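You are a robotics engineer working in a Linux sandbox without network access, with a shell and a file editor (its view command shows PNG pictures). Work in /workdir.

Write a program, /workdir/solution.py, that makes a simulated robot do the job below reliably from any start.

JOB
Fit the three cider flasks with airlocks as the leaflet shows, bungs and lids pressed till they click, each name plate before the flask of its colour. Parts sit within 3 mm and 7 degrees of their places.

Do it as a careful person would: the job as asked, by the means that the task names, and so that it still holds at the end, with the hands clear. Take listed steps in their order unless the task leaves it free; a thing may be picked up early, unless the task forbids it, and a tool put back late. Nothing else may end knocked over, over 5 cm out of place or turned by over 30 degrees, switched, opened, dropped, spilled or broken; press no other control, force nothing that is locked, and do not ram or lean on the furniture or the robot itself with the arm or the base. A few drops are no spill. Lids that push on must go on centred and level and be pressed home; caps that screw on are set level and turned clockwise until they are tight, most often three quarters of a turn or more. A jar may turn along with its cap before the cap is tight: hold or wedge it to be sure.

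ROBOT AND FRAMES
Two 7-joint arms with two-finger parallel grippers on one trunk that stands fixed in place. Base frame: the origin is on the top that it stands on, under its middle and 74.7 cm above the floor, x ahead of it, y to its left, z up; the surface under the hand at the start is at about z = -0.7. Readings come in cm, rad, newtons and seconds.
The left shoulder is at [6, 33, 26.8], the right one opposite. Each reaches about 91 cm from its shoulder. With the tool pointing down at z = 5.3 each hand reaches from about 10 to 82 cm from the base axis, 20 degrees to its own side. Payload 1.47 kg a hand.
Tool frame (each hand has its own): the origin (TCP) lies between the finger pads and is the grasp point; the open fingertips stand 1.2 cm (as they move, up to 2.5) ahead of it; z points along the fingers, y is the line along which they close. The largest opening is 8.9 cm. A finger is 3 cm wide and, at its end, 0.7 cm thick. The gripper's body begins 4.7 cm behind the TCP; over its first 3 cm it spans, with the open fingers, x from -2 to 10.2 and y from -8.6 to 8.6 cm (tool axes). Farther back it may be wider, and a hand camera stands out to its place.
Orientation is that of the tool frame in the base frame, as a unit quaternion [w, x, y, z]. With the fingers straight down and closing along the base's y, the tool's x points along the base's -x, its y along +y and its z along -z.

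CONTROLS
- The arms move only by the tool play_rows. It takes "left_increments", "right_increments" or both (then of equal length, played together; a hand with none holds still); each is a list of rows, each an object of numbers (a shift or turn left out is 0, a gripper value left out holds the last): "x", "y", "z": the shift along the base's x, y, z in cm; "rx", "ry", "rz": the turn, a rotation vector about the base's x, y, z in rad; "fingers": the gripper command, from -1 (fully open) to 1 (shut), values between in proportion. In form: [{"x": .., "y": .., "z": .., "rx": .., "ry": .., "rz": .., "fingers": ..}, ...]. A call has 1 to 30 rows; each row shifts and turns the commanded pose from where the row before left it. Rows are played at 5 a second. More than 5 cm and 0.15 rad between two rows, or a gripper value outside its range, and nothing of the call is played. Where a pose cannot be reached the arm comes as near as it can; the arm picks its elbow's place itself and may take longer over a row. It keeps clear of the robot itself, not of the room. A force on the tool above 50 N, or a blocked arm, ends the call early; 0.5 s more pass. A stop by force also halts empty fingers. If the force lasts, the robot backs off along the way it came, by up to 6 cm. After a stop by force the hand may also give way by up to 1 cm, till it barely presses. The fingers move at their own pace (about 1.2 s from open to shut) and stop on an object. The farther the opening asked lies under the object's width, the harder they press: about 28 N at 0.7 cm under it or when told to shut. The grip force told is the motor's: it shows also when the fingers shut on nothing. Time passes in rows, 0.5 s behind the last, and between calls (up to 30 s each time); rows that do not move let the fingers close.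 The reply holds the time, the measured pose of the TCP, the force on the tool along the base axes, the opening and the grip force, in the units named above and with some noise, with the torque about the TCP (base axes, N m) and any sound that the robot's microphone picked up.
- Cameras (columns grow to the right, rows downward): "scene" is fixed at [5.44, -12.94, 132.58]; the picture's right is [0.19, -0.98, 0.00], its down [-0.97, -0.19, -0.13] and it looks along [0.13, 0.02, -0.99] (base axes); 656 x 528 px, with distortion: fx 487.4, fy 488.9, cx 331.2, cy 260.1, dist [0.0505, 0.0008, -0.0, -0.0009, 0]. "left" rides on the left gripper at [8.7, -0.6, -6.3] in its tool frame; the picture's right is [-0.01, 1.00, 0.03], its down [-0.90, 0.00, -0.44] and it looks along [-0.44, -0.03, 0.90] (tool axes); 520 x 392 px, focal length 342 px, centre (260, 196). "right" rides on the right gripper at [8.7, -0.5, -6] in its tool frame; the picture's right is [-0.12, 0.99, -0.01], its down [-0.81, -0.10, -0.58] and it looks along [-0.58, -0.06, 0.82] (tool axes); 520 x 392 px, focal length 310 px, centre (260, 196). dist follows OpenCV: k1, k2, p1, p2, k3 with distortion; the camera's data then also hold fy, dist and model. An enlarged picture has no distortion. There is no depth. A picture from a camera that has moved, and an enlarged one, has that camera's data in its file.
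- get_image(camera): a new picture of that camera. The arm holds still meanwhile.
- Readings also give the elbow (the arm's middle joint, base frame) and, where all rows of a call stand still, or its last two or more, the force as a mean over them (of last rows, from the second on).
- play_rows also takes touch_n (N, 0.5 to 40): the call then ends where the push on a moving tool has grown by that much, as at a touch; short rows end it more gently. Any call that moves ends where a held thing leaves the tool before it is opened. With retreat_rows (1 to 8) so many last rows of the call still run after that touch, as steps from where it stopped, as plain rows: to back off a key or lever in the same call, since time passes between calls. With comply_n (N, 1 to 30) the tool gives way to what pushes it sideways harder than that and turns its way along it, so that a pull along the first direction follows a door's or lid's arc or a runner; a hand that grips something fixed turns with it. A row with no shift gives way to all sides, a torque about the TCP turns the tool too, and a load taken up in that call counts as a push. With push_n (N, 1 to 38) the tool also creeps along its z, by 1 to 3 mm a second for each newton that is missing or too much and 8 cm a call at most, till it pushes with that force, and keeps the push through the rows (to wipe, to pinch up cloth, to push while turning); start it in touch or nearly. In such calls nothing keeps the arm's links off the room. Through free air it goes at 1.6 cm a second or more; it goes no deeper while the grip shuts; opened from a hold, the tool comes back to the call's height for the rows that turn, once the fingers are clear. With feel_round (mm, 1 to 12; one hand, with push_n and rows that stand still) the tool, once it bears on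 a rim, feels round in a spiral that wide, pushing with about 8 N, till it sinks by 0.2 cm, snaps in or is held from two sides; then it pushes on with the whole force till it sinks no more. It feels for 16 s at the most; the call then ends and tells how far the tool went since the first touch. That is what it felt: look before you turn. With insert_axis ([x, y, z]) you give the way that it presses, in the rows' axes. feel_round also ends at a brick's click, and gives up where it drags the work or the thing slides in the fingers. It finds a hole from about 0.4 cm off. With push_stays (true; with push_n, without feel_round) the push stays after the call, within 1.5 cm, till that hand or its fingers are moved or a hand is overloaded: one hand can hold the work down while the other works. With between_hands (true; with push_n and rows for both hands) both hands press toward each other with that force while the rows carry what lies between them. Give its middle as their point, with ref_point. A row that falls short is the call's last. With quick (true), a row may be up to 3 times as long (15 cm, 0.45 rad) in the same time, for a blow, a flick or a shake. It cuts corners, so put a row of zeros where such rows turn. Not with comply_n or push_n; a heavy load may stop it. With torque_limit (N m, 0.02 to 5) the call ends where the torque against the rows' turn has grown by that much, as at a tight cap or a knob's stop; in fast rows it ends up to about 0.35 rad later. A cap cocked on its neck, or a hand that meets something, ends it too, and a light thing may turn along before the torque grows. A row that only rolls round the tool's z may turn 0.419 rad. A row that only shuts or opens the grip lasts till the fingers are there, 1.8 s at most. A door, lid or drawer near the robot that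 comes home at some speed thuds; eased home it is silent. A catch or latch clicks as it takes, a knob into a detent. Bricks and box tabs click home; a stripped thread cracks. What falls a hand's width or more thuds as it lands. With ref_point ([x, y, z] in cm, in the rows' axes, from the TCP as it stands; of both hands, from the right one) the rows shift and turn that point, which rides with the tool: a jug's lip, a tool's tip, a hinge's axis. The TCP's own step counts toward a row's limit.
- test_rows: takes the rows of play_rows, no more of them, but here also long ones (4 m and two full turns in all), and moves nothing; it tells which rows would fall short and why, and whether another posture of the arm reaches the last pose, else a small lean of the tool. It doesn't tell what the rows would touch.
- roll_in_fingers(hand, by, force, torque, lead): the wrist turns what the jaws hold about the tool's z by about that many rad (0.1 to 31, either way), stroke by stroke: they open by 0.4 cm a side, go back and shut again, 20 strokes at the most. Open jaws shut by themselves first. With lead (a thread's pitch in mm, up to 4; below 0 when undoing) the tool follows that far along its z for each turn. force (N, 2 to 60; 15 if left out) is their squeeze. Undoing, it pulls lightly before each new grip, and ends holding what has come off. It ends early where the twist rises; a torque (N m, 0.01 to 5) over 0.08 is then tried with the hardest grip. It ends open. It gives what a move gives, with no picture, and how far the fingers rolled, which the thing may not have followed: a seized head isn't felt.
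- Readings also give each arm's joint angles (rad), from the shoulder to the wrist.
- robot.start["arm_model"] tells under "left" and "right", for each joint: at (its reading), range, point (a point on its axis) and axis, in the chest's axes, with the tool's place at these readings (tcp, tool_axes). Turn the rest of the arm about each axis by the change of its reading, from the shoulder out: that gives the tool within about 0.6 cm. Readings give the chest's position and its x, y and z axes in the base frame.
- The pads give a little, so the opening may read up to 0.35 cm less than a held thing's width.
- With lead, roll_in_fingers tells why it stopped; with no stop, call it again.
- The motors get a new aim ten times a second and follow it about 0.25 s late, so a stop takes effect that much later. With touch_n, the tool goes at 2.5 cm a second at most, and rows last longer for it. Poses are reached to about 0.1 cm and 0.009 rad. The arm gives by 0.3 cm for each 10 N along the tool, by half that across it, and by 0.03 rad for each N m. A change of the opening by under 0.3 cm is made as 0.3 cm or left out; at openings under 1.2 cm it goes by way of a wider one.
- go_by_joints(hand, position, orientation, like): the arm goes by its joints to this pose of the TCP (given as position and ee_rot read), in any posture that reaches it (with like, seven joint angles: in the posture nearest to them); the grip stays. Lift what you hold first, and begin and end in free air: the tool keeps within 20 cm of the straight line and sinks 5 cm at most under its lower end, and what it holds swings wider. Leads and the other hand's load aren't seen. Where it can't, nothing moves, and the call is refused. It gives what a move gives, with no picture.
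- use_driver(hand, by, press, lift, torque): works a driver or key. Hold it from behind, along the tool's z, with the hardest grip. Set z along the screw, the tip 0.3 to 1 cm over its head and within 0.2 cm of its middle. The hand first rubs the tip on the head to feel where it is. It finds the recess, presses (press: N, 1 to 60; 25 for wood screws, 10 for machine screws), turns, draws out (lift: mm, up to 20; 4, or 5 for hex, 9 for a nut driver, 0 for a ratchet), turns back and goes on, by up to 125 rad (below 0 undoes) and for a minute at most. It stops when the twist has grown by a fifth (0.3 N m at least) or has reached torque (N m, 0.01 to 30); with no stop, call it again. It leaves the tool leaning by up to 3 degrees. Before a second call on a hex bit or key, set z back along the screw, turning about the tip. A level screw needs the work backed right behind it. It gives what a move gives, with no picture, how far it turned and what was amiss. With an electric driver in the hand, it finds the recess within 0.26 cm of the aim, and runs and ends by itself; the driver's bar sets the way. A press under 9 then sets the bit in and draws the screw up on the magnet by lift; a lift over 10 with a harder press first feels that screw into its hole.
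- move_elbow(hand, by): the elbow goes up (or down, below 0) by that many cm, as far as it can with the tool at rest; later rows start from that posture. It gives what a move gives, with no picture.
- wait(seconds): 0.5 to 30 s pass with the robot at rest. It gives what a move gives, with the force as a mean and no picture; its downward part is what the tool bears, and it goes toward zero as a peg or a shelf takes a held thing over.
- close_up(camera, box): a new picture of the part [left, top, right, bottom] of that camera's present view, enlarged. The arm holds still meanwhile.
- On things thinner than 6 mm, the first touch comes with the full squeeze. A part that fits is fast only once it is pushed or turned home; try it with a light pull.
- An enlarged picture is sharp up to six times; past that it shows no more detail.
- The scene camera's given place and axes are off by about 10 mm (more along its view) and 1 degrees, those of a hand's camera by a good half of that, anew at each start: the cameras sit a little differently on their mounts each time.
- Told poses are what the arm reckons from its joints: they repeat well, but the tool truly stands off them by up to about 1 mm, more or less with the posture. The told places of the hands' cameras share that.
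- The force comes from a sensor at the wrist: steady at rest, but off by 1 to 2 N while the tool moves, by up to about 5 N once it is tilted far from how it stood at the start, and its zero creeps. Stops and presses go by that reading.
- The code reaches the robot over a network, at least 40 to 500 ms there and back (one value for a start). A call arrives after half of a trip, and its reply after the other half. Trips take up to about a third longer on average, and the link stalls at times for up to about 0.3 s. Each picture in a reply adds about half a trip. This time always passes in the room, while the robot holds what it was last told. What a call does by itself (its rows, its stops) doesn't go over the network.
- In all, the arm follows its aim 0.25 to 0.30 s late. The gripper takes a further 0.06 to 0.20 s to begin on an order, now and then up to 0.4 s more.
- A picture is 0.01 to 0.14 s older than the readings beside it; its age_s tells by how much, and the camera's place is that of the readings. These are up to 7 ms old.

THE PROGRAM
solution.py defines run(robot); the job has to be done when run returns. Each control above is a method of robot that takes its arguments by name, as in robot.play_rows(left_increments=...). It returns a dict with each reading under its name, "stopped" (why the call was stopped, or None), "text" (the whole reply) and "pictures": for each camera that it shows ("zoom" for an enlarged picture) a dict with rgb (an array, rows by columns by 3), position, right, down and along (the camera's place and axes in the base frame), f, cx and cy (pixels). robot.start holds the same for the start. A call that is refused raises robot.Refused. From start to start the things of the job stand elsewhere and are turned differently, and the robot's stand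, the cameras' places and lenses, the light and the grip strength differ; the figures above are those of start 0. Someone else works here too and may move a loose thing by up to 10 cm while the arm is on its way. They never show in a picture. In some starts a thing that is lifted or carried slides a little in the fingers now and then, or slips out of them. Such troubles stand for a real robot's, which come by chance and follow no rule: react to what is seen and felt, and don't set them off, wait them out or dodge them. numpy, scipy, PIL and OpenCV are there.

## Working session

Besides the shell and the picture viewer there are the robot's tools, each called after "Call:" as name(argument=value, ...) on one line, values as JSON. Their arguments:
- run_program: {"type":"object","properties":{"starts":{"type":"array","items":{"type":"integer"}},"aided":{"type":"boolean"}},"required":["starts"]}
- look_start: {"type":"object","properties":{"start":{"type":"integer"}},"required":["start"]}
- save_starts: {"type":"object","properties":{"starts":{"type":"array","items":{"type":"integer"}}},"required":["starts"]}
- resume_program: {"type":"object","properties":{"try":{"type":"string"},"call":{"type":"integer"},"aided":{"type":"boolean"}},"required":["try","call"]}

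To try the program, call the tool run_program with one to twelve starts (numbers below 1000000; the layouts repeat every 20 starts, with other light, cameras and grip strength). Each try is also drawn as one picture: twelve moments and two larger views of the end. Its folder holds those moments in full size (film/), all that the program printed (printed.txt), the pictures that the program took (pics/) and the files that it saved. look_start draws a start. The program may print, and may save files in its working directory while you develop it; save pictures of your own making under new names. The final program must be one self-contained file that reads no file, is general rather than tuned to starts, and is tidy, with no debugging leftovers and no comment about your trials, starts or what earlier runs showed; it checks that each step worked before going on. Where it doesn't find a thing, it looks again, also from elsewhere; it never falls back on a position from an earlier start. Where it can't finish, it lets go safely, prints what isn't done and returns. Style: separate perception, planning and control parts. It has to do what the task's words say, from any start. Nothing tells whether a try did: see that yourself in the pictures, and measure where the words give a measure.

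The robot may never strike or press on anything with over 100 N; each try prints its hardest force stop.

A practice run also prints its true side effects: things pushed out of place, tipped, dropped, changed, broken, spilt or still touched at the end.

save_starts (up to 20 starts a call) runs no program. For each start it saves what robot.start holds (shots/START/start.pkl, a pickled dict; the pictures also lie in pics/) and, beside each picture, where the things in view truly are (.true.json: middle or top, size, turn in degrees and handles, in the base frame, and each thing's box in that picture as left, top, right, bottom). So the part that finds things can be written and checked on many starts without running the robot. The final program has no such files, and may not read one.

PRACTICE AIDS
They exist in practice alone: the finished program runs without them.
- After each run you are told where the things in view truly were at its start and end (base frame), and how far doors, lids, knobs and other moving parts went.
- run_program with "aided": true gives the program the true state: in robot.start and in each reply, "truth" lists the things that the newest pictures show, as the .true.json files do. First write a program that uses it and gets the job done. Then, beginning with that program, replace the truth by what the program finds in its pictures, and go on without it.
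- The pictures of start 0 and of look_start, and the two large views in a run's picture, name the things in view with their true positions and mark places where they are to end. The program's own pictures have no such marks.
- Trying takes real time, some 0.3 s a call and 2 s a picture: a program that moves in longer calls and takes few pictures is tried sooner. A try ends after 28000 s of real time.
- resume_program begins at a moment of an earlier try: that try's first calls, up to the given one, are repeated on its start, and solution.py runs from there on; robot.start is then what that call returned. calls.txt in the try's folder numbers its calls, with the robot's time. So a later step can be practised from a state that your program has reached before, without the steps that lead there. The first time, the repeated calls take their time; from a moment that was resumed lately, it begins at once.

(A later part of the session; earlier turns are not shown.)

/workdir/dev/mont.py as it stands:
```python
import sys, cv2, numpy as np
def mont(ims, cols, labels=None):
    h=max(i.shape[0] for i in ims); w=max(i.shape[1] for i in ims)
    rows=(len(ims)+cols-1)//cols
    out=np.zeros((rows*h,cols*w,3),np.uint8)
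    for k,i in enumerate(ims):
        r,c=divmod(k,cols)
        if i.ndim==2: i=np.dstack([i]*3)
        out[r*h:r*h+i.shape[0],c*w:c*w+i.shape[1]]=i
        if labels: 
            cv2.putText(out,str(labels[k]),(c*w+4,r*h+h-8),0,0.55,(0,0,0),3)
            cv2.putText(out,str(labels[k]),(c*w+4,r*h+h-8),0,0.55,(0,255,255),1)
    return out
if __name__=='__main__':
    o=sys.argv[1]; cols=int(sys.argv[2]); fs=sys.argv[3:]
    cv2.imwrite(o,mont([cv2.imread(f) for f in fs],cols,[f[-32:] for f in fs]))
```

```bash
cd /workdir && cat src/30_planning.py src/40_control.py
```

```text
# ======================================================================================
# Planning: free space and the ways through it
# ======================================================================================

CRUISE_LEVEL = 31.0  # over the table; nothing on it is taller, and all long moves stay above it
CRUISE_SLACK = 0.3  # how far from their limits the joints stay in long moves
WORK_SLACK = 0.12
LOOK_BACK = 9.5  # how far the hand stands off to see past its fingers
HAND_MARGIN = 0.25
LINK_MARGIN = 1.5
SELF_MARGIN = 1.5
FAR = 5.0  # clearances are not told apart beyond this


def gaps(spheres, others):
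    """The least distance between two sets of spheres, for each of many pairs of sets."""
    here, there = spheres[..., :3], others[..., :3]
    squares = (length(here) ** 2)[..., None] + (length(there) ** 2)[..., None, :]
    apart = np.sqrt(np.maximum(squares - 2 * here @ np.swapaxes(there, -1, -2), 0))
    return (apart - spheres[..., 3:] - others[..., None, :, 3]).min(axis=(-1, -2))


def lookout(arm, heading, pitch):
    """A high, compact posture, turned inward by heading, its camera tipped outward by pitch."""
    shoulder, elbow = -0.1, 1.0
    wrist = np.pi - shoulder - elbow - np.radians(pitch) + np.arcsin(arm.mount[0, 2])
    return np.array([np.radians(heading), shoulder, 0, elbow, 0, wrist, 0])


@dataclass(eq=False)
class Visit:
    """A way down from cruise level: by a pose to look from, and one straight above the goal."""

    arm: Arm
    entry_posture: np.ndarray
    goal_posture: np.ndarray
    entry: np.ndarray
    look: np.ndarray
    above: np.ndarray
    goal: np.ndarray
    cost: float


class Space:
    """The room that one arm has, with its fingers at one or more openings and perhaps a load."""

    def __init__(self, world, arm, other_arm, openings, load=None, ignore=()):
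        self.arm, self.table, self.things = arm, world.table, world.things(but=ignore)
        self.hand = np.vstack([hand_spheres(opening, arm.mount) for opening in np.atleast_1d(openings)])
        self.load = np.pad(load.corners, ((0, 0), (0, 1))) if load else np.empty((0, 4))
        self.load = self.load[::1 + len(self.load) // 30]
        self.robot = np.vstack([MAST, other_arm])

    def from_things(self, spheres):
        centres, radii = spheres[..., :3].reshape(-1, 3), spheres[..., 3].ravel()
        clear = np.full(len(centres), FAR)
        for thing in self.things:
            near = np.flatnonzero(length(centres - thing.middle) < thing.radius + radii + FAR)
            if len(near):
                clear[near] = np.minimum(clear[near], thing.distance(centres[near]) - radii[near])
        return clear.reshape(spheres.shape[:-1]).min(axis=-1, initial=FAR)

    def height(self, spheres):
        return (spheres[..., 2] - spheres[..., 3]).min(axis=-1) - self.table

    def hand_room(self, tools):
        """The clearance that the hand has to spare at each tool pose."""
        hand = carried_spheres(tools, self.hand)
        return np.minimum(self.from_things(hand) - HAND_MARGIN, FAR * self.height(hand))

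    def laden_hand(self, tools):
        return carried_spheres(tools, np.vstack([self.hand, self.load]))

    def laden_room(self, tools):
        return self.from_things(self.laden_hand(tools)) - HAND_MARGIN

    def arm_room(self, postures):
        """The clearance that the links have to spare, and the whole arm from the robot itself."""
        links, hand = self.arm.link_spheres(postures), self.laden_hand(self.arm.tool_at(postures))
        joints = np.concatenate([[joint] * len(row) for joint, row in LINKS])
        moving = links[:, joints > 0]
        own = np.min([gaps(hand, links[:, joints < 5]), gaps(links[:, joints > 3], links[:, joints < 2]),
                      gaps(hand, self.robot), gaps(moving, self.robot)], axis=0)
        return np.minimum(own - SELF_MARGIN, np.minimum(self.from_things(moving), self.height(moving)) - LINK_MARGIN)

    def cruise_room(self, postures):
        """As arm_room, for a hand and forearm that also have to stay above the cruise level."""
        forearm = self.arm.link_spheres(postures)[:, -11:]
        outer = np.concatenate([self.laden_hand(self.arm.tool_at(postures)), forearm], axis=1)
        return np.min([self.arm_room(postures) - 1.0, self.from_things(outer) - LINK_MARGIN,
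                       self.height(outer) - CRUISE_LEVEL], axis=0)

    def effort(self, postures, start):
        """How awkward each posture is, and how far from a start."""
        travel = np.abs(postures - start) @ (0.25, 0.15, 0.25, 0.1, 0.2, 0.1, 0.08)
        twist = 0.3 * np.abs(postures[:, [2, 4]]).sum(axis=1) + 3 * ramp(postures[:, 1], -0.7, -1.4)
        strain = ramp(self.arm.slack(postures), 0.7, 0.0) + 2 * ramp(postures[:, 3], 1.0, 0.4)
        return travel + twist + strain + sum(4 * ramp(length(postures - bad), 0.9, 0.3) for bad in self.arm.shunned)

    def stand_offs(self, tools, distance):
        """For each tool pose, one farther back along the fingers, swerving if need be, and the room on the way."""
        backs, room = tools.copy(), np.full(len(tools), -FAR)
        for swerve in (0, 0.3 * Y, -0.3 * Y, 0.4 * X, -0.4 * X):
            tight = np.flatnonzero(room < 0.5)
            if len(tight):
                ends = tools[tight] @ shifted(distance * (swerve - Z))
                gained = self.laden_room(np.linspace(tools[tight], ends, 6)[1:]).min(axis=0)
                better = gained > room[tight] + 0.1
                backs[tight[better]], room[tight[better]] = ends[better], gained[better]
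        return backs, room

    def visit(self, tools, lift, start):
        """The easiest visit to any of some tool poses, or None."""
        tools = tools[self.hand_room(tools) > 0]
        if not len(tools):
            return None
        aboves = shifted(lift * Z) @ tools
        looks, room = self.stand_offs(aboves, LOOK_BACK - lift)
        room = np.minimum(room, self.hand_room(np.linspace(tools, aboves, 3)).min(axis=0))
        free = np.flatnonzero(room > 0)
        postures, index = self.arm.solve(tools[free], swivels=16)
        index = free[index]
        costs = self.effort(postures, start) + ramp(room, 1.0, 0.0)[index]
        order = np.argsort(costs)[:150]
        order = order[(self.arm.slack(postures[order]) > WORK_SLACK) & (self.arm_room(postures[order]) > 0)]
        for _ in range(min(len(order), 6)):
            best, which = order[0], index[order[0]]
            way_out = self.way_out(postures[best], tools[which], aboves[which], looks[which])
            if way_out:
                entry, posture = way_out
                cost = (costs[best] + self.effort(posture[None], start)[0]) / 2
                return Visit(self.arm, posture, postures[best], entry, looks[which], aboves[which], tools[which], cost)
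            order = order[length(postures[order] - postures[best]) > 0.5]
            if not len(order):
                break
        return None

    def followed(self, posture, poses):
        """The posture at the end of a row of tool poses, if the arm has room all along it."""
        postures = self.arm.follow(posture, poses)
        if postures is None or self.arm.slack(postures).min() < WORK_SLACK or self.arm_room(postures).min() < 0:
            return None
        return postures[-1] if np.abs(np.diff([posture, *postures], axis=0)).max() < 0.4 else None

    def way_out(self, posture, goal, above, look):
        """A tool pose at cruise level that straight moves lead to from a goal, and the posture there."""
        posture = self.followed(posture, straight_line(goal, above, 3.0) + straight_line(above, look, 3.0))
        if posture is None:
            return None
        outward = unit((look[:3, 3] - self.arm.shoulder) * (1, 1, 0))
        rise = max(CRUISE_LEVEL + 1.0 - self.height(self.laden_hand(look)), 0.0)
        for out, aside in ((0, 0), (-10, 0), (12, 0), (-20, 0), (22, 0), (8, 20), (8, -20), (-8, 28), (-8, -28)):
            entry = shifted(out * outward + aside * np.cross(Z, outward) + rise * Z) @ look
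            poses = np.array(straight_line(look, entry, 3.0))
            if self.laden_room(poses).min() > HAND_MARGIN:
                end = self.followed(posture, poses)
                if end is not None and self.cruises(end[None])[0]:
                    return entry, end
        return None

    def cruises(self, postures):
        """Whether each posture is fit to begin or end a long move."""
        easy = (self.arm.slack(postures) > CRUISE_SLACK) & (postures[:, 1] > -1.1) & (postures[:, 3] > 0.6)
        return easy & (self.cruise_room(postures) > 0)

    def viewpoints(self, target, direction, distance, upward=np.zeros(3)):
        """Postures at cruise level, best first, from which the camera sees a target.

        They are near the wanted direction and distance, with the picture's top towards upward.
        """
        dome = [np.cos(lean) * Z + np.sin(lean) * level_direction(full_circle(10)) for lean in (0.2, 0.5, 0.8)]
        rays = np.vstack([unit(direction + 1e-3), *dome])
        eyes = target + distance * np.vstack([rays, 1.25 * rays])
        blocked = np.any([thing.hides(target, eyes) & (thing.distance(target[None]) > 1) for thing in self.things], 0)
        x, y, z = unit(target - eyes).T
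        aimed = shifted(eyes) @ turned(Z, np.arctan2(y, x)) @ turned(Y, np.arccos(z))
        cameras = (aimed[:, None] @ turned(Z, full_circle(12))).reshape(-1, 4, 4)
        tools = cameras @ inverse(self.arm.mount)
        costs = np.repeat(2.5 * length(eyes - eyes[0]) / distance + 3 * blocked, 12)
        costs += 2 * cameras[:, :3, 1] @ upward + 2 * ramp(tools[:, 2, 2], -0.8, 0.0)
        postures, index = self.arm.solve(tools, swivels=8)
        postures = postures[np.argsort(costs[index] + self.effort(postures, self.arm.posture))[:200]]
        return postures[self.cruises(postures)]

    def route(self, start, goal):
        """Postures from start to goal with free joint motions between them, or None."""
        needed = min(0.0, self.cruise_room(np.array([start, goal])).min() - 0.2)
        chance = np.random.default_rng(0)
        middle, tucked = (start + goal) / 2, lookout(self.arm, 0, -15)
        tucked[[0, 6]] = middle[[0, 6]]
        detours = [tucked + spread * chance.normal(size=7) for spread in np.linspace(0, 0.6, 40)]
        for vias in [[], [(middle + tucked) / 2]] + [[via] for via in detours if self.arm.slack(via) > CRUISE_SLACK]:
            legs = list(itertools.pairwise([start, *vias, goal]))
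            sweeps = [np.linspace(a, b, 2 + int(np.abs(b - a).max() / 0.08)) for a, b in legs]
            if all(self.cruise_room(sweep).min() >= needed for sweep in sweeps):
                return [stop for a, b in legs for stop in self.stops(a, b)]
        return None

    def stops(self, start, goal):
        """Cuts a joint motion into pieces in which the tool stays near the straight line."""
        shares = np.linspace(0, 1, 9)
        for count in range(1, 8):
            stops = np.linspace(start, goal, count + 1)
            track = self.arm.tool_at(np.linspace(stops[:-1], stops[1:], len(shares)))[..., :3, 3]
            chord = track[0] + shares[:, None, None] * (track[-1] - track[0])
            sag = np.minimum(track[0], track[-1])[:, 2] - track[..., 2]
            if length(track - chord).max() < 14 and sag.max() < 3:
                break
        return list(stops[1:])


def parking(world, arm):
    """The lookout that is turned as far outward as the wall allows."""
    postures = np.array([lookout(arm, heading, -15) for heading in range(50, -81, -10)])
    room = Space(world, arm, MAST, FULL_OPENING).cruise_room(postures)
    best = np.argmax(np.minimum(room, 0))
    return postures[best + np.cumprod(room[best + 1:] > 0).sum()]


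def working_space(world, arms, arm, openings, **details):
    """The room that an arm has while the other one is parked."""
    other = arms[arm is arms[0]]
    return Space(world, arm, other.spheres(other.parking), openings, **details)


# ======================================================================================
# Planning: grasps and transfers
# ======================================================================================

PICK_PLAY = 1.3  # how much wider than a part the fingers open to come down on it
PLACE_PLAY = 0.7  # and to leave it


@dataclass(eq=False)
class Grasp:
    """A tool pose in the frame of a part, and the part's width there."""

    pose: np.ndarray
    width: float
    cost: float


@dataclass(eq=False)
class Transfer:
    """How one arm takes a part to its seat or, if there is none, to another place on the bench."""

    part: Thing
    grasp: Grasp
    pick: Visit
    place: Visit
    seat: Thing = None

    @property
    def cost(self):
        return self.grasp.cost + self.pick.cost + self.place.cost


def is_upright(part):
    return part.pose[2, 2] > 0.8


def grasps(part):
    """Ways to hold a part, the tool leaning about the line along which it closes; the easiest come first.

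    They come from the part's top, unless it stands on that.
    """
    kind, found = part.shape, []
    frame, grips = np.eye(4), kind.grips
    if part.pose[2, 2] < -0.5:
        widest = kind.solids[0].corners
        frame = shifted(kind.height * part.scale * Z) @ turned(X, np.pi)
        grips = [Grip(np.ptp(widest[:, 0]), kind.height - widest[:, 2].max() + 0.3, np.pi / 2)]
    tilts = np.radians(np.linspace(-90, 90, 13 if kind.is_round else 25))
    underneath = part.middle[2] - part.corners[:, 2].min() - HAND_MARGIN
    reaches = [FAR] if abs(part.pose[2, 2]) > 0.5 else {underneath, min(underneath, 0.6)}
    for grip, tilt, reach in itertools.product(grips, tilts, reaches):
        lean, width = abs(tilt), grip.width * part.scale
        corner = np.array([PAD_WIDTH * (2 * lean / np.pi - 0.5) - grip.aside, 0, grip.low * part.scale])
        if reach < FAR:
            corner[0] = min(corner[0], reach - PAD_WIDTH * np.cos(lean))
            corner[2] += min(corner[0], 0) * np.tan(lean)
        tip = (corner + PAD_WIDTH / 2 * np.array([np.cos(lean), 0, np.sin(lean)])) * (np.sign(tilt), 1, 1)
        pose = turned(Z, grip.spin) @ shifted(tip) @ turned(Y, np.pi - tilt) @ shifted(-fingertip(width) * Z)
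        cost = 0.5 * lean + 1.2 * lean ** 2 + max(tilt, 0) + 0.4 * (grip.low - grips[0].low) + 0.1 * grip.aside + (reach < underneath)
        found.append(Grasp(frame @ pose, width, cost))
    return sorted(found, key=lambda grasp: grasp.cost)


def spun(part):
    """The poses that all put a part in the same place; in one of them its y is level."""
    if not part.shape.is_round:
        return part.pose[None]
    return part.pose @ turned(Z, np.arctan2(part.pose[2, 1], part.pose[2, 0]) + full_circle(24))


class Planner:
    """Plans how one part is moved."""

    def __init__(self, world, arms, part):
        self.world, self.arms, self.part = world, arms, part

    def visit(self, arm, grasp, poses, play, lift, start):
        load = replace(self.part, pose=inverse(grasp.pose))
        space = working_space(self.world, self.arms, arm, (grasp.width, grasp.width + play), load=load, ignore=[self.part])
        return space.visit(poses @ grasp.pose, lift, start)

    def pick(self, arm, grasp, poses):
        on_table = self.part.corners[:, 2].min() < self.world.table + 1 and self.part.shape.is_round
        return self.visit(arm, grasp, poses, PICK_PLAY, 0.8 + (0 if on_table else self.part.shape.depth), arm.posture)

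    def place(self, arm, grasp, poses, start):
        return self.visit(arm, grasp, poses, PLACE_PLAY, self.part.shape.depth + 1.3, start)

    def transfer(self, poses):
        """The easiest way to take the part to any of some poses in one grasp, or None."""
        best = None
        for grasp, arm in itertools.product(grasps(self.part), self.arms):
            if best and grasp.cost + 1.0 > best.cost:
                break
            pick = self.pick(arm, grasp, spun(self.part))
            place = pick and self.place(arm, grasp, poses, pick.entry_posture)
            if place and (not best or grasp.cost + pick.cost + place.cost < best.cost):
                best = Transfer(self.part, grasp, pick, place)
        return best

    def to_seat(self, seat):
        transfer = self.transfer(shifted(seat.shape.let_go * Z) @ spun(seat))
        return transfer and replace(transfer, seat=seat)

    def seating_grasps(self, seat):
        """The easiest few arms and grasps with which the part could be put into a seat."""
        poses = shifted(seat.shape.let_go * Z) @ spun(seat)
        able = ((arm, grasp) for grasp in grasps(seat) for arm in self.arms if self.place(arm, grasp, poses, arm.posture))
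        return list(itertools.islice(able, 3))

    def free_spots(self):
        """Roomy places on the bench within easy reach, the best first."""
        spots = self.world.bench_grid(4.0).reshape(-1, 3)
        room = np.min([thing.distance(spots) for thing in self.world.things(but=[self.part])] + [length(spots) - 10], axis=0)
        reaches = np.array([length((spots - arm.shoulder)[:, :2]) for arm in self.arms])
        awkward = ramp(reaches, 60, 85) + ramp(reaches, 35, 15)
        costs = 3 * ramp(room, 14, 4) + awkward.mean(axis=0) + 2 * awkward.min(axis=0) + length(spots - self.world.rack.middle) / 60
        for _ in range(8):
            best = spots[np.argmin(costs + 100 * (room < 6))]
            costs[length(spots - best) < 12] = np.inf
            yield best

    def to_bench(self, attitude, onward):
        """A transfer that rests the part on the bench so that one of some arms and grasps can take it on, or None."""
        if not any(self.pick(arm, grasp, spun(self.part)) for grasp in grasps(self.part) for arm in self.arms):
            return None
        rested = resting(self.part.shape, self.part.scale, attitude, 0.0)
        for spot in self.free_spots():
            poses = shifted(spot) @ turned(Z, full_circle(12)) @ rested.pose
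            handy = [any(self.pick(arm, grasp, pose[None]) for arm, grasp in onward) for pose in poses]
            if any(handy) and (transfer := self.transfer(np.vstack([spun(replace(rested, pose=pose))[::2] for pose in poses[handy]]))):
                return transfer
        return None

    def towards(self, seat):
        """The first transfer on the part's way to a seat, or None."""
        onward = self.seating_grasps(seat)
        lying = resting(seat.shape, seat.scale, turned(Y, np.pi / 2) if seat.shape.is_round else turned(X, -np.pi / 2), 0.0)
        righting = [(arm, grasp) for arm in self.arms for grasp in grasps(lying) if 0.6 < -grasp.pose[2, 2] < 0.8]
        return onward and (self.to_bench(np.eye(4), onward) or self.to_bench(lying.pose, righting))


def next_transfer(world, arms, seat):
    """What to move next so as to fill a seat: a part for it, straight or by way of the bench, or a part in its way."""
    def plans():
        yield from (Planner(world, arms, part).to_seat(seat) for part in parts)
        yield from (Planner(world, arms, part).towards(seat) for part in parts)
        for part, other in itertools.product(parts, world.parts(*AIRLOCK)):
            if other is not part and length(other.middle - [part.middle, seat.middle]).min() < 15:
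                unhindered = Planner(replace(world, loose=[thing for thing in world.loose if thing is not other]), arms, part)
                if unhindered.to_seat(seat) or unhindered.towards(seat):
                    yield Planner(world, arms, other).to_bench(np.eye(4), [(arm, grasps(other)[0]) for arm in arms])

    parts = sorted(world.parts(seat.shape), key=lambda part: world.rack.to_local(part.middle)[0])
    return next(filter(None, plans()), None)


# ======================================================================================
# Control: the arms and their cameras
# ======================================================================================


class Setback(Exception):
    """A step did not work out; what comes next depends on what is then seen."""


class Driver:
    """Moves one arm at a time, and keeps the other one out of its way."""

    def __init__(self, robot, world):
        self.robot, self.world = robot, world
        self.arms = [Arm(side, robot.start) for side in ("left", "right")]

    def other(self, arm):
        return self.arms[arm is self.arms[0]]

    def call(self, control, **arguments):
        try:
            reply = getattr(self.robot, control)(**arguments)
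        except self.robot.Refused as refusal:
            raise Setback(f"{control} was refused: {refusal}") from refusal
        if "left_position" in reply:
            for arm in self.arms:
                arm.read(reply)
        return reply

    def look(self, arm):
        picture = self.call("get_image", camera=arm.side)["pictures"][arm.side]
        other = self.other(arm)
        return View(picture, arm, np.vstack([MAST, arm.link_spheres(arm.posture), other.spheres(other.posture)]))

    def travel(self, arm, posture):
        """Takes an arm to a posture by its joints, at cruise level."""
        other = self.other(arm)
        stops = Space(self.world, arm, other.spheres(other.posture), arm.opening).route(arm.posture, posture)
        if stops is None:
            raise Setback(f"the {arm.side} arm has no free way")
        for stop in stops:
            tool = arm.tool_at(stop)
            x, y, z, w = Rotation.from_matrix(tool[:3, :3]).as_quat().tolist()
            reply = self.call("go_by_joints", hand=arm.side, position=tool[:3, 3].tolist(),
                              orientation=[w, x, y, z], like=stop.tolist())
            if reply["stopped"]:
                raise Setback(reply["stopped"])

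    def park(self, arm):
        if np.abs(arm.posture - arm.parking).max() > 0.3:
            self.travel(arm, arm.parking)

    def space(self, arm, opening, **details):
        return working_space(self.world, self.arms, arm, opening, **details)

    def play(self, arm, rows, **options):
        for first in range(0, len(rows), 30):
            reply = self.call("play_rows", **{f"{arm.side}_increments": rows[first:first + 30]}, **options)
            if reply["stopped"]:
                break
        return reply

    def move(self, arm, goals, stride=3.0, **options):
        """Takes the tool along straight lines through some poses."""
        poses = [arm.tool]
        for goal in goals:
            poses += straight_line(poses[-1], goal, stride)
        steps = [np.concatenate(difference(*pair)).tolist() for pair in itertools.pairwise(poses)]
        return self.play(arm, [dict(zip(("x", "y", "z", "rx", "ry", "rz"), step)) for step in steps], **options)

    def set_fingers(self, arm, opening):
        command = float(np.clip(1 - 2 * opening / FULL_OPENING, -1, 1))
        return self.play(arm, [{"fingers": command}] * 2)

    def look_at(self, arms, target, direction, distance, upward=np.zeros(3)):
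        """A view of a target by the first of the arms that can take one."""
        for arm in arms:
            postures = self.space(arm, arm.opening).viewpoints(target, direction, distance, upward)
            if len(postures):
                self.park(self.other(arm))
                self.travel(arm, postures[0])
                return self.look(arm)
        raise Setback("no camera can be brought to see a place")
```

```bash
cd /workdir; ls dev runs tmp data; cat dev/build.py dev/ed.py dev/rec.py dev/mock.py
```

```text
data:
cal74.pkl
found0.pkl
found1.pkl
found10.pkl
found11.pkl
found12.pkl
found13.pkl
found14.pkl
found15.pkl
found16.pkl
found17.pkl
found18.pkl
found19.pkl
found2.pkl
found3.pkl
found4.pkl
found5.pkl
found6.pkl
found7.pkl
found8.pkl
found9.pkl
racks.pkl

dev:
__pycache__
ba.py
build.py
dims.py
ed.py
find_test.py
furn_test.py
gbj.py
ims.py
kin0.py
lay.py
lib.py
mock.py
mont.py
off.py
par.sh
plan_test.py
plan_test2.py
rec.py
show.py
why.py
x_calib.py
x_mech.py
x_survey.py

runs:
002_start1
003_start1
003_start7
004_start39
005_start18
006_start18
007_start18
008_start33
008_start35
009_start18
010_start41
010_start42
010_start54
011_start74
012_start60
012_start61
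012_start62
013_start63
013_start64
013_start65
013_start66
013_start67
013_start68
013_start69
013_start70
013_start71
014_start72
014_start73
014_start75
014_start76
014_start77
014_start78
014_start79
014_start94
015_start98

tmp:
a.jpg
a.png
b.jpg
ims0.pkl
ims10.pkl
lay.png
log.pkl
m0.jpg
m1.jpg
m2.jpg
p1.txt
p2.txt
t.py
t2.py
w18.pkl
watchdog.txt
import glob,sys
src=''.join(open(f).read() for f in sorted(glob.glob('/workdir/src/*.py'))).rstrip()+'\n'
open('/workdir/dev/lib.py','w').write(src)
if len(sys.argv)>1:
    extra=''.join('\n\n'+open(f).read() for f in sys.argv[1:] if f!='final')
    open('/workdir/solution.py','w').write(src+extra)
compile(src,'lib','exec'); print(src.count('\n'),'lines')
def ed(f,*pairs):
    f='/workdir/src/'+f if '/' not in f else f; s=open(f).read()
    for a,b in zip(pairs[::2],pairs[1::2]):
        if isinstance(a,tuple):
            i=s.index(a[0]); j=s.index(a[1],i+1) if a[1] else len(s); s=s[:i]+b+s[j:]
        else:
            assert s.count(a)==1,(s.count(a),a); s=s.replace(a,b)
    open(f,'w').write(s)
import pickle, time, numpy as np, cv2
def watchdog(sec):
    import signal, faulthandler
    def h(*a): raise KeyboardInterrupt('watchdog')
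    try: signal.signal(signal.SIGALRM,h); signal.alarm(int(sec))
    except ValueError: pass
    faulthandler.dump_traceback_later(sec+60,exit=True,file=open('watchdog.txt','w'))
class Rec:
    """records every call and reply"""
    def __init__(s,r): s.r=r; s.start=r.start; s.Refused=r.Refused; s.calls=[]; s.last=r.start; s.log=[]; s.wall=0; s.t0=time.time()
    def __getattr__(s,n):
        def f(**k):
            t=time.time()
            try: r=getattr(s.r,n)(**k)
            except s.Refused as e:
                print('  # refused',n,e); s.calls.append((n,k,str(e))); raise
            finally: s.wall+=time.time()-t
            s.calls.append((n,k,r))
            if 'left_position' in r: s.last=r
            if n=='go_by_joints':
                q=np.array(r[k['hand']+'_joint angles'])
                if abs(q-k['like']).max()>0.12 or r['stopped']: print('  # joints off',len(s.calls),k['hand'],np.round(k['like'],2),q.round(2),r['stopped'])
            for p in (r.get('pictures') or {}).values():
                s.log.append(dict(cam=k['camera'],tag=f'c{len(s.calls)}',pic=p,state={a:b for a,b in s.last.items() if a not in('pictures','text')},truth=r.get('truth')))
            return r
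        return f
    def save(s):
        print(f'  # calls {len(s.calls)} pics {len(s.log)} sim {s.last["t"]:.0f} robot wall {s.wall:.0f} own {time.time()-s.t0-s.wall:.0f}')
        pickle.dump(dict(start=s.start,log=s.log,calls=s.calls),open('log.pkl','wb'))
"""kinematic stand-in: pictures come from the nearest logged view"""
from off import *
class Mock:
    class Refused(Exception): pass
    def __init__(s,run):
        L=pickle.load(open(run+'/log.pkl','rb')); s.start=L['start']; s.L=L['log']; s.state={k:v for k,v in s.start.items() if k!='pictures'}; s.A={k:Arm(k,s.start) for k in('left','right')}; s.n=0
    def put(s,h,q):
        T=s.A[h].tool_at(q); x,y,z,w=Rotation.from_matrix(T[:3,:3]).as_quat()
        s.state.update({h+'_position':T[:3,3],h+'_ee_rot':[w,x,y,z],h+'_joint angles':np.array(q),'stopped':None,'text':''}); s.A[h].read(s.state); s.n+=1; assert s.n<3000; return dict(s.state)
    def go_by_joints(s,hand,position,orientation,like): return s.put(hand,np.array(like))
    def get_image(s,camera):
        a=s.A[camera]; C=a.tool@a.mount
        return dict(pictures={camera:min((l['pic'] for l in s.L if l['cam']==camera),key=lambda p:length(p['position']-C[:3,3]))})
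    def play_rows(s,**k):
        h='left' if 'left_increments' in k else 'right'; a=s.A[h]; T=a.tool; P=[]; assert 1<=len(k[h+'_increments'])<=30
        for r in k[h+'_increments']:
            sh=np.array([r.get(c,0) for c in 'xyz']); tu=np.array([r.get('r'+c,0) for c in 'xyz']); assert length(sh)<=5 and length(tu)<=.15
            T=nudged(T,sh,tu); P.append(T)
            if 'fingers' in r: s.state[h+'_gripper_width']=(1-r['fingers'])*4.44
        q=a.follow(a.posture,P); assert q is not None
        return s.put(h,q[-1])
```

```bash
cd /workdir && cat dev/x_mech.py dev/x_survey.py dev/off.py tmp/t.py
```

```text
def run(robot):
    import sys,pickle; sys.path.insert(0,'/workdir/dev')
    from rec import Rec, watchdog
    watchdog(1500); robot=Rec(robot)
    W=pickle.load(open('/workdir/tmp/w18.pkl','rb')); SH={s.name:s for s in (RACK,BLOCK,REST,LEAFLET,ARM_FOOT,WALL,BUNG,CUP,BELL,LID,*PLATES.values())}
    mk=lambda t:Thing(SH[t[0]],t[1],t[2])
    w=World(mk(W[0]),[mk(t) for t in W[1]],[mk(t) for t in W[2]]); d=Driver(robot,w)
    def say(tag,r,a,ref):
        s,t=difference(ref,a.tool); txt=r['text']; 
        print(f"   {tag}: t {r['t']:.1f} d {s.round(2)} F {a.force.round(1)} w {a.opening:.2f} g {r[a.side+'_gripper_force']} |",r['stopped'],'|',[k for k in r if not k.startswith(('left','right','chest')) and k not in('t','text','stopped','pictures','truth')])
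    try:
        own=lambda a:np.degrees(np.arctan2(*(a.tool[:3,3]-a.shoulder)[1::-1]))*a.senses[0]
        for a in sorted(d.arms,key=lambda a:-a.tool[2,3]): d.travel(a,lookout(a,min(25,own(a)),-12)); a.parking=parking(w,a)
        for kinds in (list(PLATES.values()),[BUNG]*3,[CUP]*3,[BELL]*3,[LID]*3):
            for i,k in enumerate(kinds):
                p=min([p for p in w.loose if p.shape is k],key=lambda p:w.rack.to_local(p.middle)[0]); s=w.seat(k,i)
                T=plan_transfer(w,d.arms,p,replace(s,pose=shifted(k.let_go*Z)@s.pose))
                if not T: print(k.name,i,'no plan'); continue
                a=T.pick.arm; g=T.grasp; print(k.name,i,a.side,'tilt',round(np.degrees(np.arccos(-g.pose[2,2]))),'call',len(robot.calls))
                d.park(d.other(a)); d.travel(a,T.pick.entry_posture); d.set_fingers(a,g.openings[1])
                d.move(a,[T.pick.look,T.pick.above]); r=d.move(a,[T.pick.goal],0.5,touch_n=5); say('down',r,a,T.pick.goal)
                r=d.set_fingers(a,g.width-(1.5 if k is BUNG else 0.7)); say('grip',r,a,T.pick.goal); w.loose.remove(p)
                r=d.move(a,[T.pick.above],1.0); say('lift',r,a,T.pick.goal); d.move(a,[T.pick.look,T.pick.entry])
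                d.travel(a,T.place.entry_posture); off=shifted((0.2*(i==1),0,0)); G=T.place.goal
                d.move(a,[T.place.look,off@T.place.above]); d.move(a,[off@T.place.above]); d.look(a)
                r=d.move(a,[off@shifted(-0.4*Z*(k is not BELL))@G],0.25,touch_n=3); say('touch',r,a,G)
                if k is not BELL:
                    if i==0 or (i==2 and not k.is_round):
                        for n in range(8):
                            r=d.move(a,[shifted(-0.2*Z)@a.tool]); say('step',r,a,G)
                            if a.force[2]>(30 if k.is_round else 8): break
                    elif i==1: r=d.play(a,[{}]*10,push_n=25 if k.is_round else 8,feel_round=5,insert_axis=[0,0,-1]); say('feel',r,a,G)
                    else:
                        for f in (10,20,36): r=d.play(a,[{}]*8,push_n=f); say('push',r,a,G)
                d.look(a)
                r=d.move(a,[shifted(0.03*max(a.force[2],0)*Z)@a.tool]); say('ease',r,a,G)
                r=d.set_fingers(a,g.openings[1]); say('open',r,a,G); w.fitted[k,i]=s
                d.move(a,[T.place.above,T.place.look]); d.look(a); d.move(a,[T.place.entry])
    except Setback as e: print('SETBACK',e)
    finally: robot.save()
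RACK_SIGHTS = ((-90, 40, 90), (0, 35, 180), (90, 25, -90), (180, 35, 0))
def run(robot):
    import sys; sys.path.insert(0,'/workdir/dev')
    from rec import Rec, watchdog
    watchdog(400); robot=Rec(robot); world=World(); d=Driver(robot,world); V=[]
    try:
        own=lambda a:np.degrees(np.arctan2(*(a.tool[:3,3]-a.shoulder)[1::-1]))*a.senses[0]
        H={a:min(30,own(a)) for a in d.arms}
        for a in sorted(d.arms,key=lambda a:-a.tool[2,3]): d.travel(a,lookout(a,H[a],-12)); V.append(d.look(a))
        fr=sliding(1.2,0.05,0.3,0.04)
        r,sc=find_by_outline([resting(RACK,1,np.eye(4),-.5)],V,(),fr,3.0)
        calibrate([(r,fr)],V,(),(8,6,4,3,2,1.5)); sc=support(r,V,()); print(round(sc,2))
        if sc<.45: print('NO RACK'); return
        world.rack=r; world.fixtures=[Thing(WALL,r.pose)]+[Thing(ARM_FOOT,shifted((*a.shoulder[:2],world.table))) for a in d.arms]
        R=r.pose[:3,:3]
        for a in sorted(d.arms,key=lambda a:-length(a.shoulder-r.middle)):
            for az,ze,up in np.radians(RACK_SIGHTS):
                try: V.append(d.look_at([a],r.to_world((0,0,7)),R@(np.cos(ze)*Z+np.sin(ze)*level_direction(az)),46,R@level_direction(up)))
                except Setback as e: print(e)
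        calibrate([(r,fr)],V,(),(12,10,8,8,6,6,4,3,2,1.5,1.2)); print(r.pose[:3,3].round(2),round(r.scale,3),round(support(r,V,()),2))
        G=world.bench.to_world(np.stack(np.meshgrid(np.arange(-68,69,2.),np.arange(-36,40,2.),[1.]),-1)[:,:,0]); P=G.reshape(-1,3)
        free=np.min([t.distance(P) for t in world.things()],0)>1.5; free&=length(P[:,:2])>7.5
        for k in range(4):
            seen=sum(v.shows(P,world.things()+[v.fingers])*(length(P-v.eye)<95) for v in V); need=np.float32(free&(seen<1)).reshape(G.shape[:2]); B=cv2.GaussianBlur(need,(0,0),6)
            i=np.unravel_index((B*need).argmax(),B.shape)
            if need.sum()<25: break
            free&=length(P-G[i])>6
            try: V.append(d.look_at(sorted(d.arms,key=lambda a:length(a.shoulder-G[i])),G[i],Z,55))
            except Setback as e: print(e); free&=length(P-G[i])>20
    finally: robot.save()
import sys,pickle,time,glob,re; sys.path.insert(0,'/workdir/dev')
from lib import *
import lib
from mont import mont
np.set_printoptions(suppress=True,precision=2,linewidth=170)
def load(run,sel=None):
    L=pickle.load(open(run+'/log.pkl','rb')); A={s:Arm(s,L['start']) for s in('left','right')}; V=[]; T={}
    for i,l in enumerate(L['log']):
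        if sel is not None and i not in sel: continue
        for a in A.values(): a.read(l['state'])
        a=A[l['cam']]; o=A['left' if l['cam']=='right' else 'right']
        v=View(l['pic'],a,np.vstack([MAST,a.link_spheres(a.posture),o.spheres(o.posture)])); v.tag=l['tag']; v.truth=l.get('truth'); v.state=l['state']; V.append(v)
        for t in l.get('truth') or []: T[t['name'],tuple(np.round(t['centre'][:2]))]=t
    return A,V,list(T.values())
def draw(v,things,screens=(),k=1,mask=False):
    im=cv2.resize(v.rgb[...,::-1].astype(np.uint8),None,fx=k,fy=k,interpolation=cv2.INTER_CUBIC if k>1 else cv2.INTER_AREA)
    if mask: cv2.drawContours(im,cv2.findContours(cv2.resize(np.uint8(np.isfinite(v.robot_distance)),None,fx=k,fy=k),1,1)[0],-1,(255,255,0),1)
    for t in things:
        if t is None: continue
        if not any(s.spacing for s in t.shape.solids): P=t.to_world(np.linspace((-100,0,0),(100,0,0),200))
        else: P,_=t.edges(v.eye)
        P=P[v.shows(P,[s for s in screens if s is not t])]
        for u in (v.project(P)+.5)*k-.5: cv2.circle(im,tuple(np.int32(u*16).tolist()),12 if k>1 else 8,(255,0,255),-1,cv2.LINE_AA,4)
    return im
def crop(v,t,things,size=200,screens=()):
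    c=v.project(t.middle); r=max(12,1.35*t.radius*v.focal/length(t.middle-v.eye)); k=size/2/r
    M=np.array([[k,0,size/2-k*c[0]],[0,k,size/2-k*c[1]]]); im=cv2.warpAffine(v.rgb[...,::-1].astype(np.uint8),M,(size,size),flags=cv2.INTER_CUBIC)
    for t in things:
        P,_=t.edges(v.eye); P=P[v.shows(P,[s for s in (*screens,v.fingers) if s.shape is not t.shape])]
        for u in v.project(P)@M[:,:2].T+M[:,2]: cv2.circle(im,tuple(np.int32(u*16).tolist()),10,(255,0,255),-1,cv2.LINE_AA,4)
    return im
def err(a): s,t=difference(np.eye(4),a.mount_error); return np.r_[s,np.degrees(t)]
def yaw(t): return np.degrees(np.arctan2(t.pose[1,0],t.pose[0,0]))
def save(ims,cols,labels=None,f='a'): cv2.imwrite(f'/workdir/tmp/{f}.jpg',mont(ims,cols,labels))
NAMES={'airlock cup':CUP,'airlock bell':BELL,'rubber bung':BUNG,'airlock lid':LID,'red name plate':PLATES[0],'yellow name plate':PLATES[1],'green name plate':PLATES[2],'slotted block':BLOCK,'airlock rest':REST}
SCALES={0:1.065,1:.923,2:.981,3:.959,4:1.013,5:1.032,6:.933,7:.928,8:.959,9:1.076,10:.928,11:1.004,12:.946,13:1.047,14:1.0,15:1.043,16:1.0,17:.975,18:.969,19:1.004}
def true_things(T,s):
    out=[]
    for t in T:
        if t['name'] in NAMES and t['tilt']<3:
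            out.append(Thing(NAMES[t['name']],shifted((*t['centre'][:2],t['foot_top_z'][0]))@turned(Z,np.radians(t['yaw'])),s))
    return out
def surveys(): return sorted(glob.glob('/workdir/runs/01[234]_*'),key=lambda r:int(r.split('start')[-1])%20)
def thing_of(t,s,table):
    n=t['name']; Y_=turned(Z,np.radians(t['yaw']))
    if n=='leaflet': return Thing(LEAFLET,shifted((*t['centre'][:2],table))@Y_@shifted((0,-t['size'][1]/2,0)),t['size'][0]/43)
    sh=NAMES[n]
    return Thing(sh,shifted(t['centre'])@Y_@turned(X,np.radians(t['tilt']))@shifted(-s*sh.middle),s)
def true_world(n,run=None):
    A,V,T=load(run or surveys()[n]); P,s,E=pickle.load(open('/workdir/data/racks.pkl','rb'))[n]
    for k in A: A[k].mount_error=E[k]
    w=World(Thing(RACK,P,s)); w.fixtures=[Thing(WALL,P),Thing(MAST_FOOT,np.eye(4))]+[Thing(ARM_FOOT,shifted((*a.shoulder[:2],0))) for a in A.values()]
    dz=w.table-np.median([t['foot_top_z'][0] for t in T if 'plate' not in t['name']])
    for t in T:
        th=thing_of(t,s,w.table-dz); th.pose=shifted(dz*Z)@th.pose; w.loose.append(th)
    return w,A,V
def tilt(g): return int(round(np.degrees(np.arccos(np.clip(-g.pose[2,2],-1,1))*(1 if g.pose[2,0]<0 else -1))))
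SH={s.name:s for s in (RACK,BLOCK,REST,LEAFLET,ARM_FOOT,WALL,*KINDS)}
def full_world(n):
    """true world, completed by found furniture and the found direction of lying cups"""
    w,A,V=true_world(n)
    for name,P,s in pickle.load(open(f'/workdir/data/found{n}.pkl','rb')):
        t=Thing(SH[name],P,s)
        if t.shape not in KINDS and w.missing(t.shape) and (n,t.shape)!=(14,REST): w.loose.append(t)
        for p in w.parts(CUP):
            if t.shape is CUP and not is_upright(p) and length(p.middle-t.middle)<1.5 and p.pose[:3,2]@P[:3,2]<0: p.pose=shifted(p.middle)@turned(Z,np.pi)@shifted(-p.middle)@p.pose
    for a in A.values(): a.parking=parking(w,a)
    return w,A,V
import sys; sys.path.insert(0,'/workdir/dev')
from off import *
w,_,_=true_world(18); A,V,T=load('runs/015_start98'); w.loose=[]
w.rack=calibrate(w.rack,V[2::3],()); print(w.rack.pose[:3,3],w.rack.scale,[err(a) for a in A.values()])
ims=[]; j=0
for kinds in (PLATES,[BUNG]*3,[CUP]*3,[BELL]*3,[LID]*3):
    for i,k in enumerate(kinds):
        s=w.seat(k,i); o=f'{k.name[:4]} {i}'
        inhand=inverse(V[j+1].tool)@shifted(Z*(k is BELL))@s.pose
        for m,v in enumerate(V[j:j+3]):
            t0=time.time()
            if m<2: h,sc=find_held(replace(s,pose=v.tool@inhand),v)
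            else: h,sc=best_fit([s],[v],w.screens(),freedom(.2*np.eye(3),.02*np.eye(3)))
            D=rack_offset(v,w,[h]); seen=replace(s,pose=D@s.pose)
            tr=min([t for t in v.truth if NAMES.get(t['name']) is k],key=lambda t:length(t['centre']-h.middle))
            tr2=min([t for t in V[j+2].truth if NAMES.get(t['name']) is (CUP if k is BELL else k)],key=lambda t:length(t['centre']-s.middle))
            e=(h.middle-seen.middle)-(np.array(tr['centre'])-tr2['centre']-2.3*Z*(k is BELL))
            o+=f' | e{e} s{sc:.2f} a{np.degrees(np.arccos(h.pose[2,2])):.0f}/{tr["tilt"]}'+(f' D{seen.middle-s.middle}' if m==0 else '')
            if i==1 and m==0: ims.append(draw(v,[h,replace(assembly(w),pose=D@w.rack.pose)],[h,v.fingers]))
        print(o); j+=3; w.fitted[k,i]=s
save(ims,3)
```

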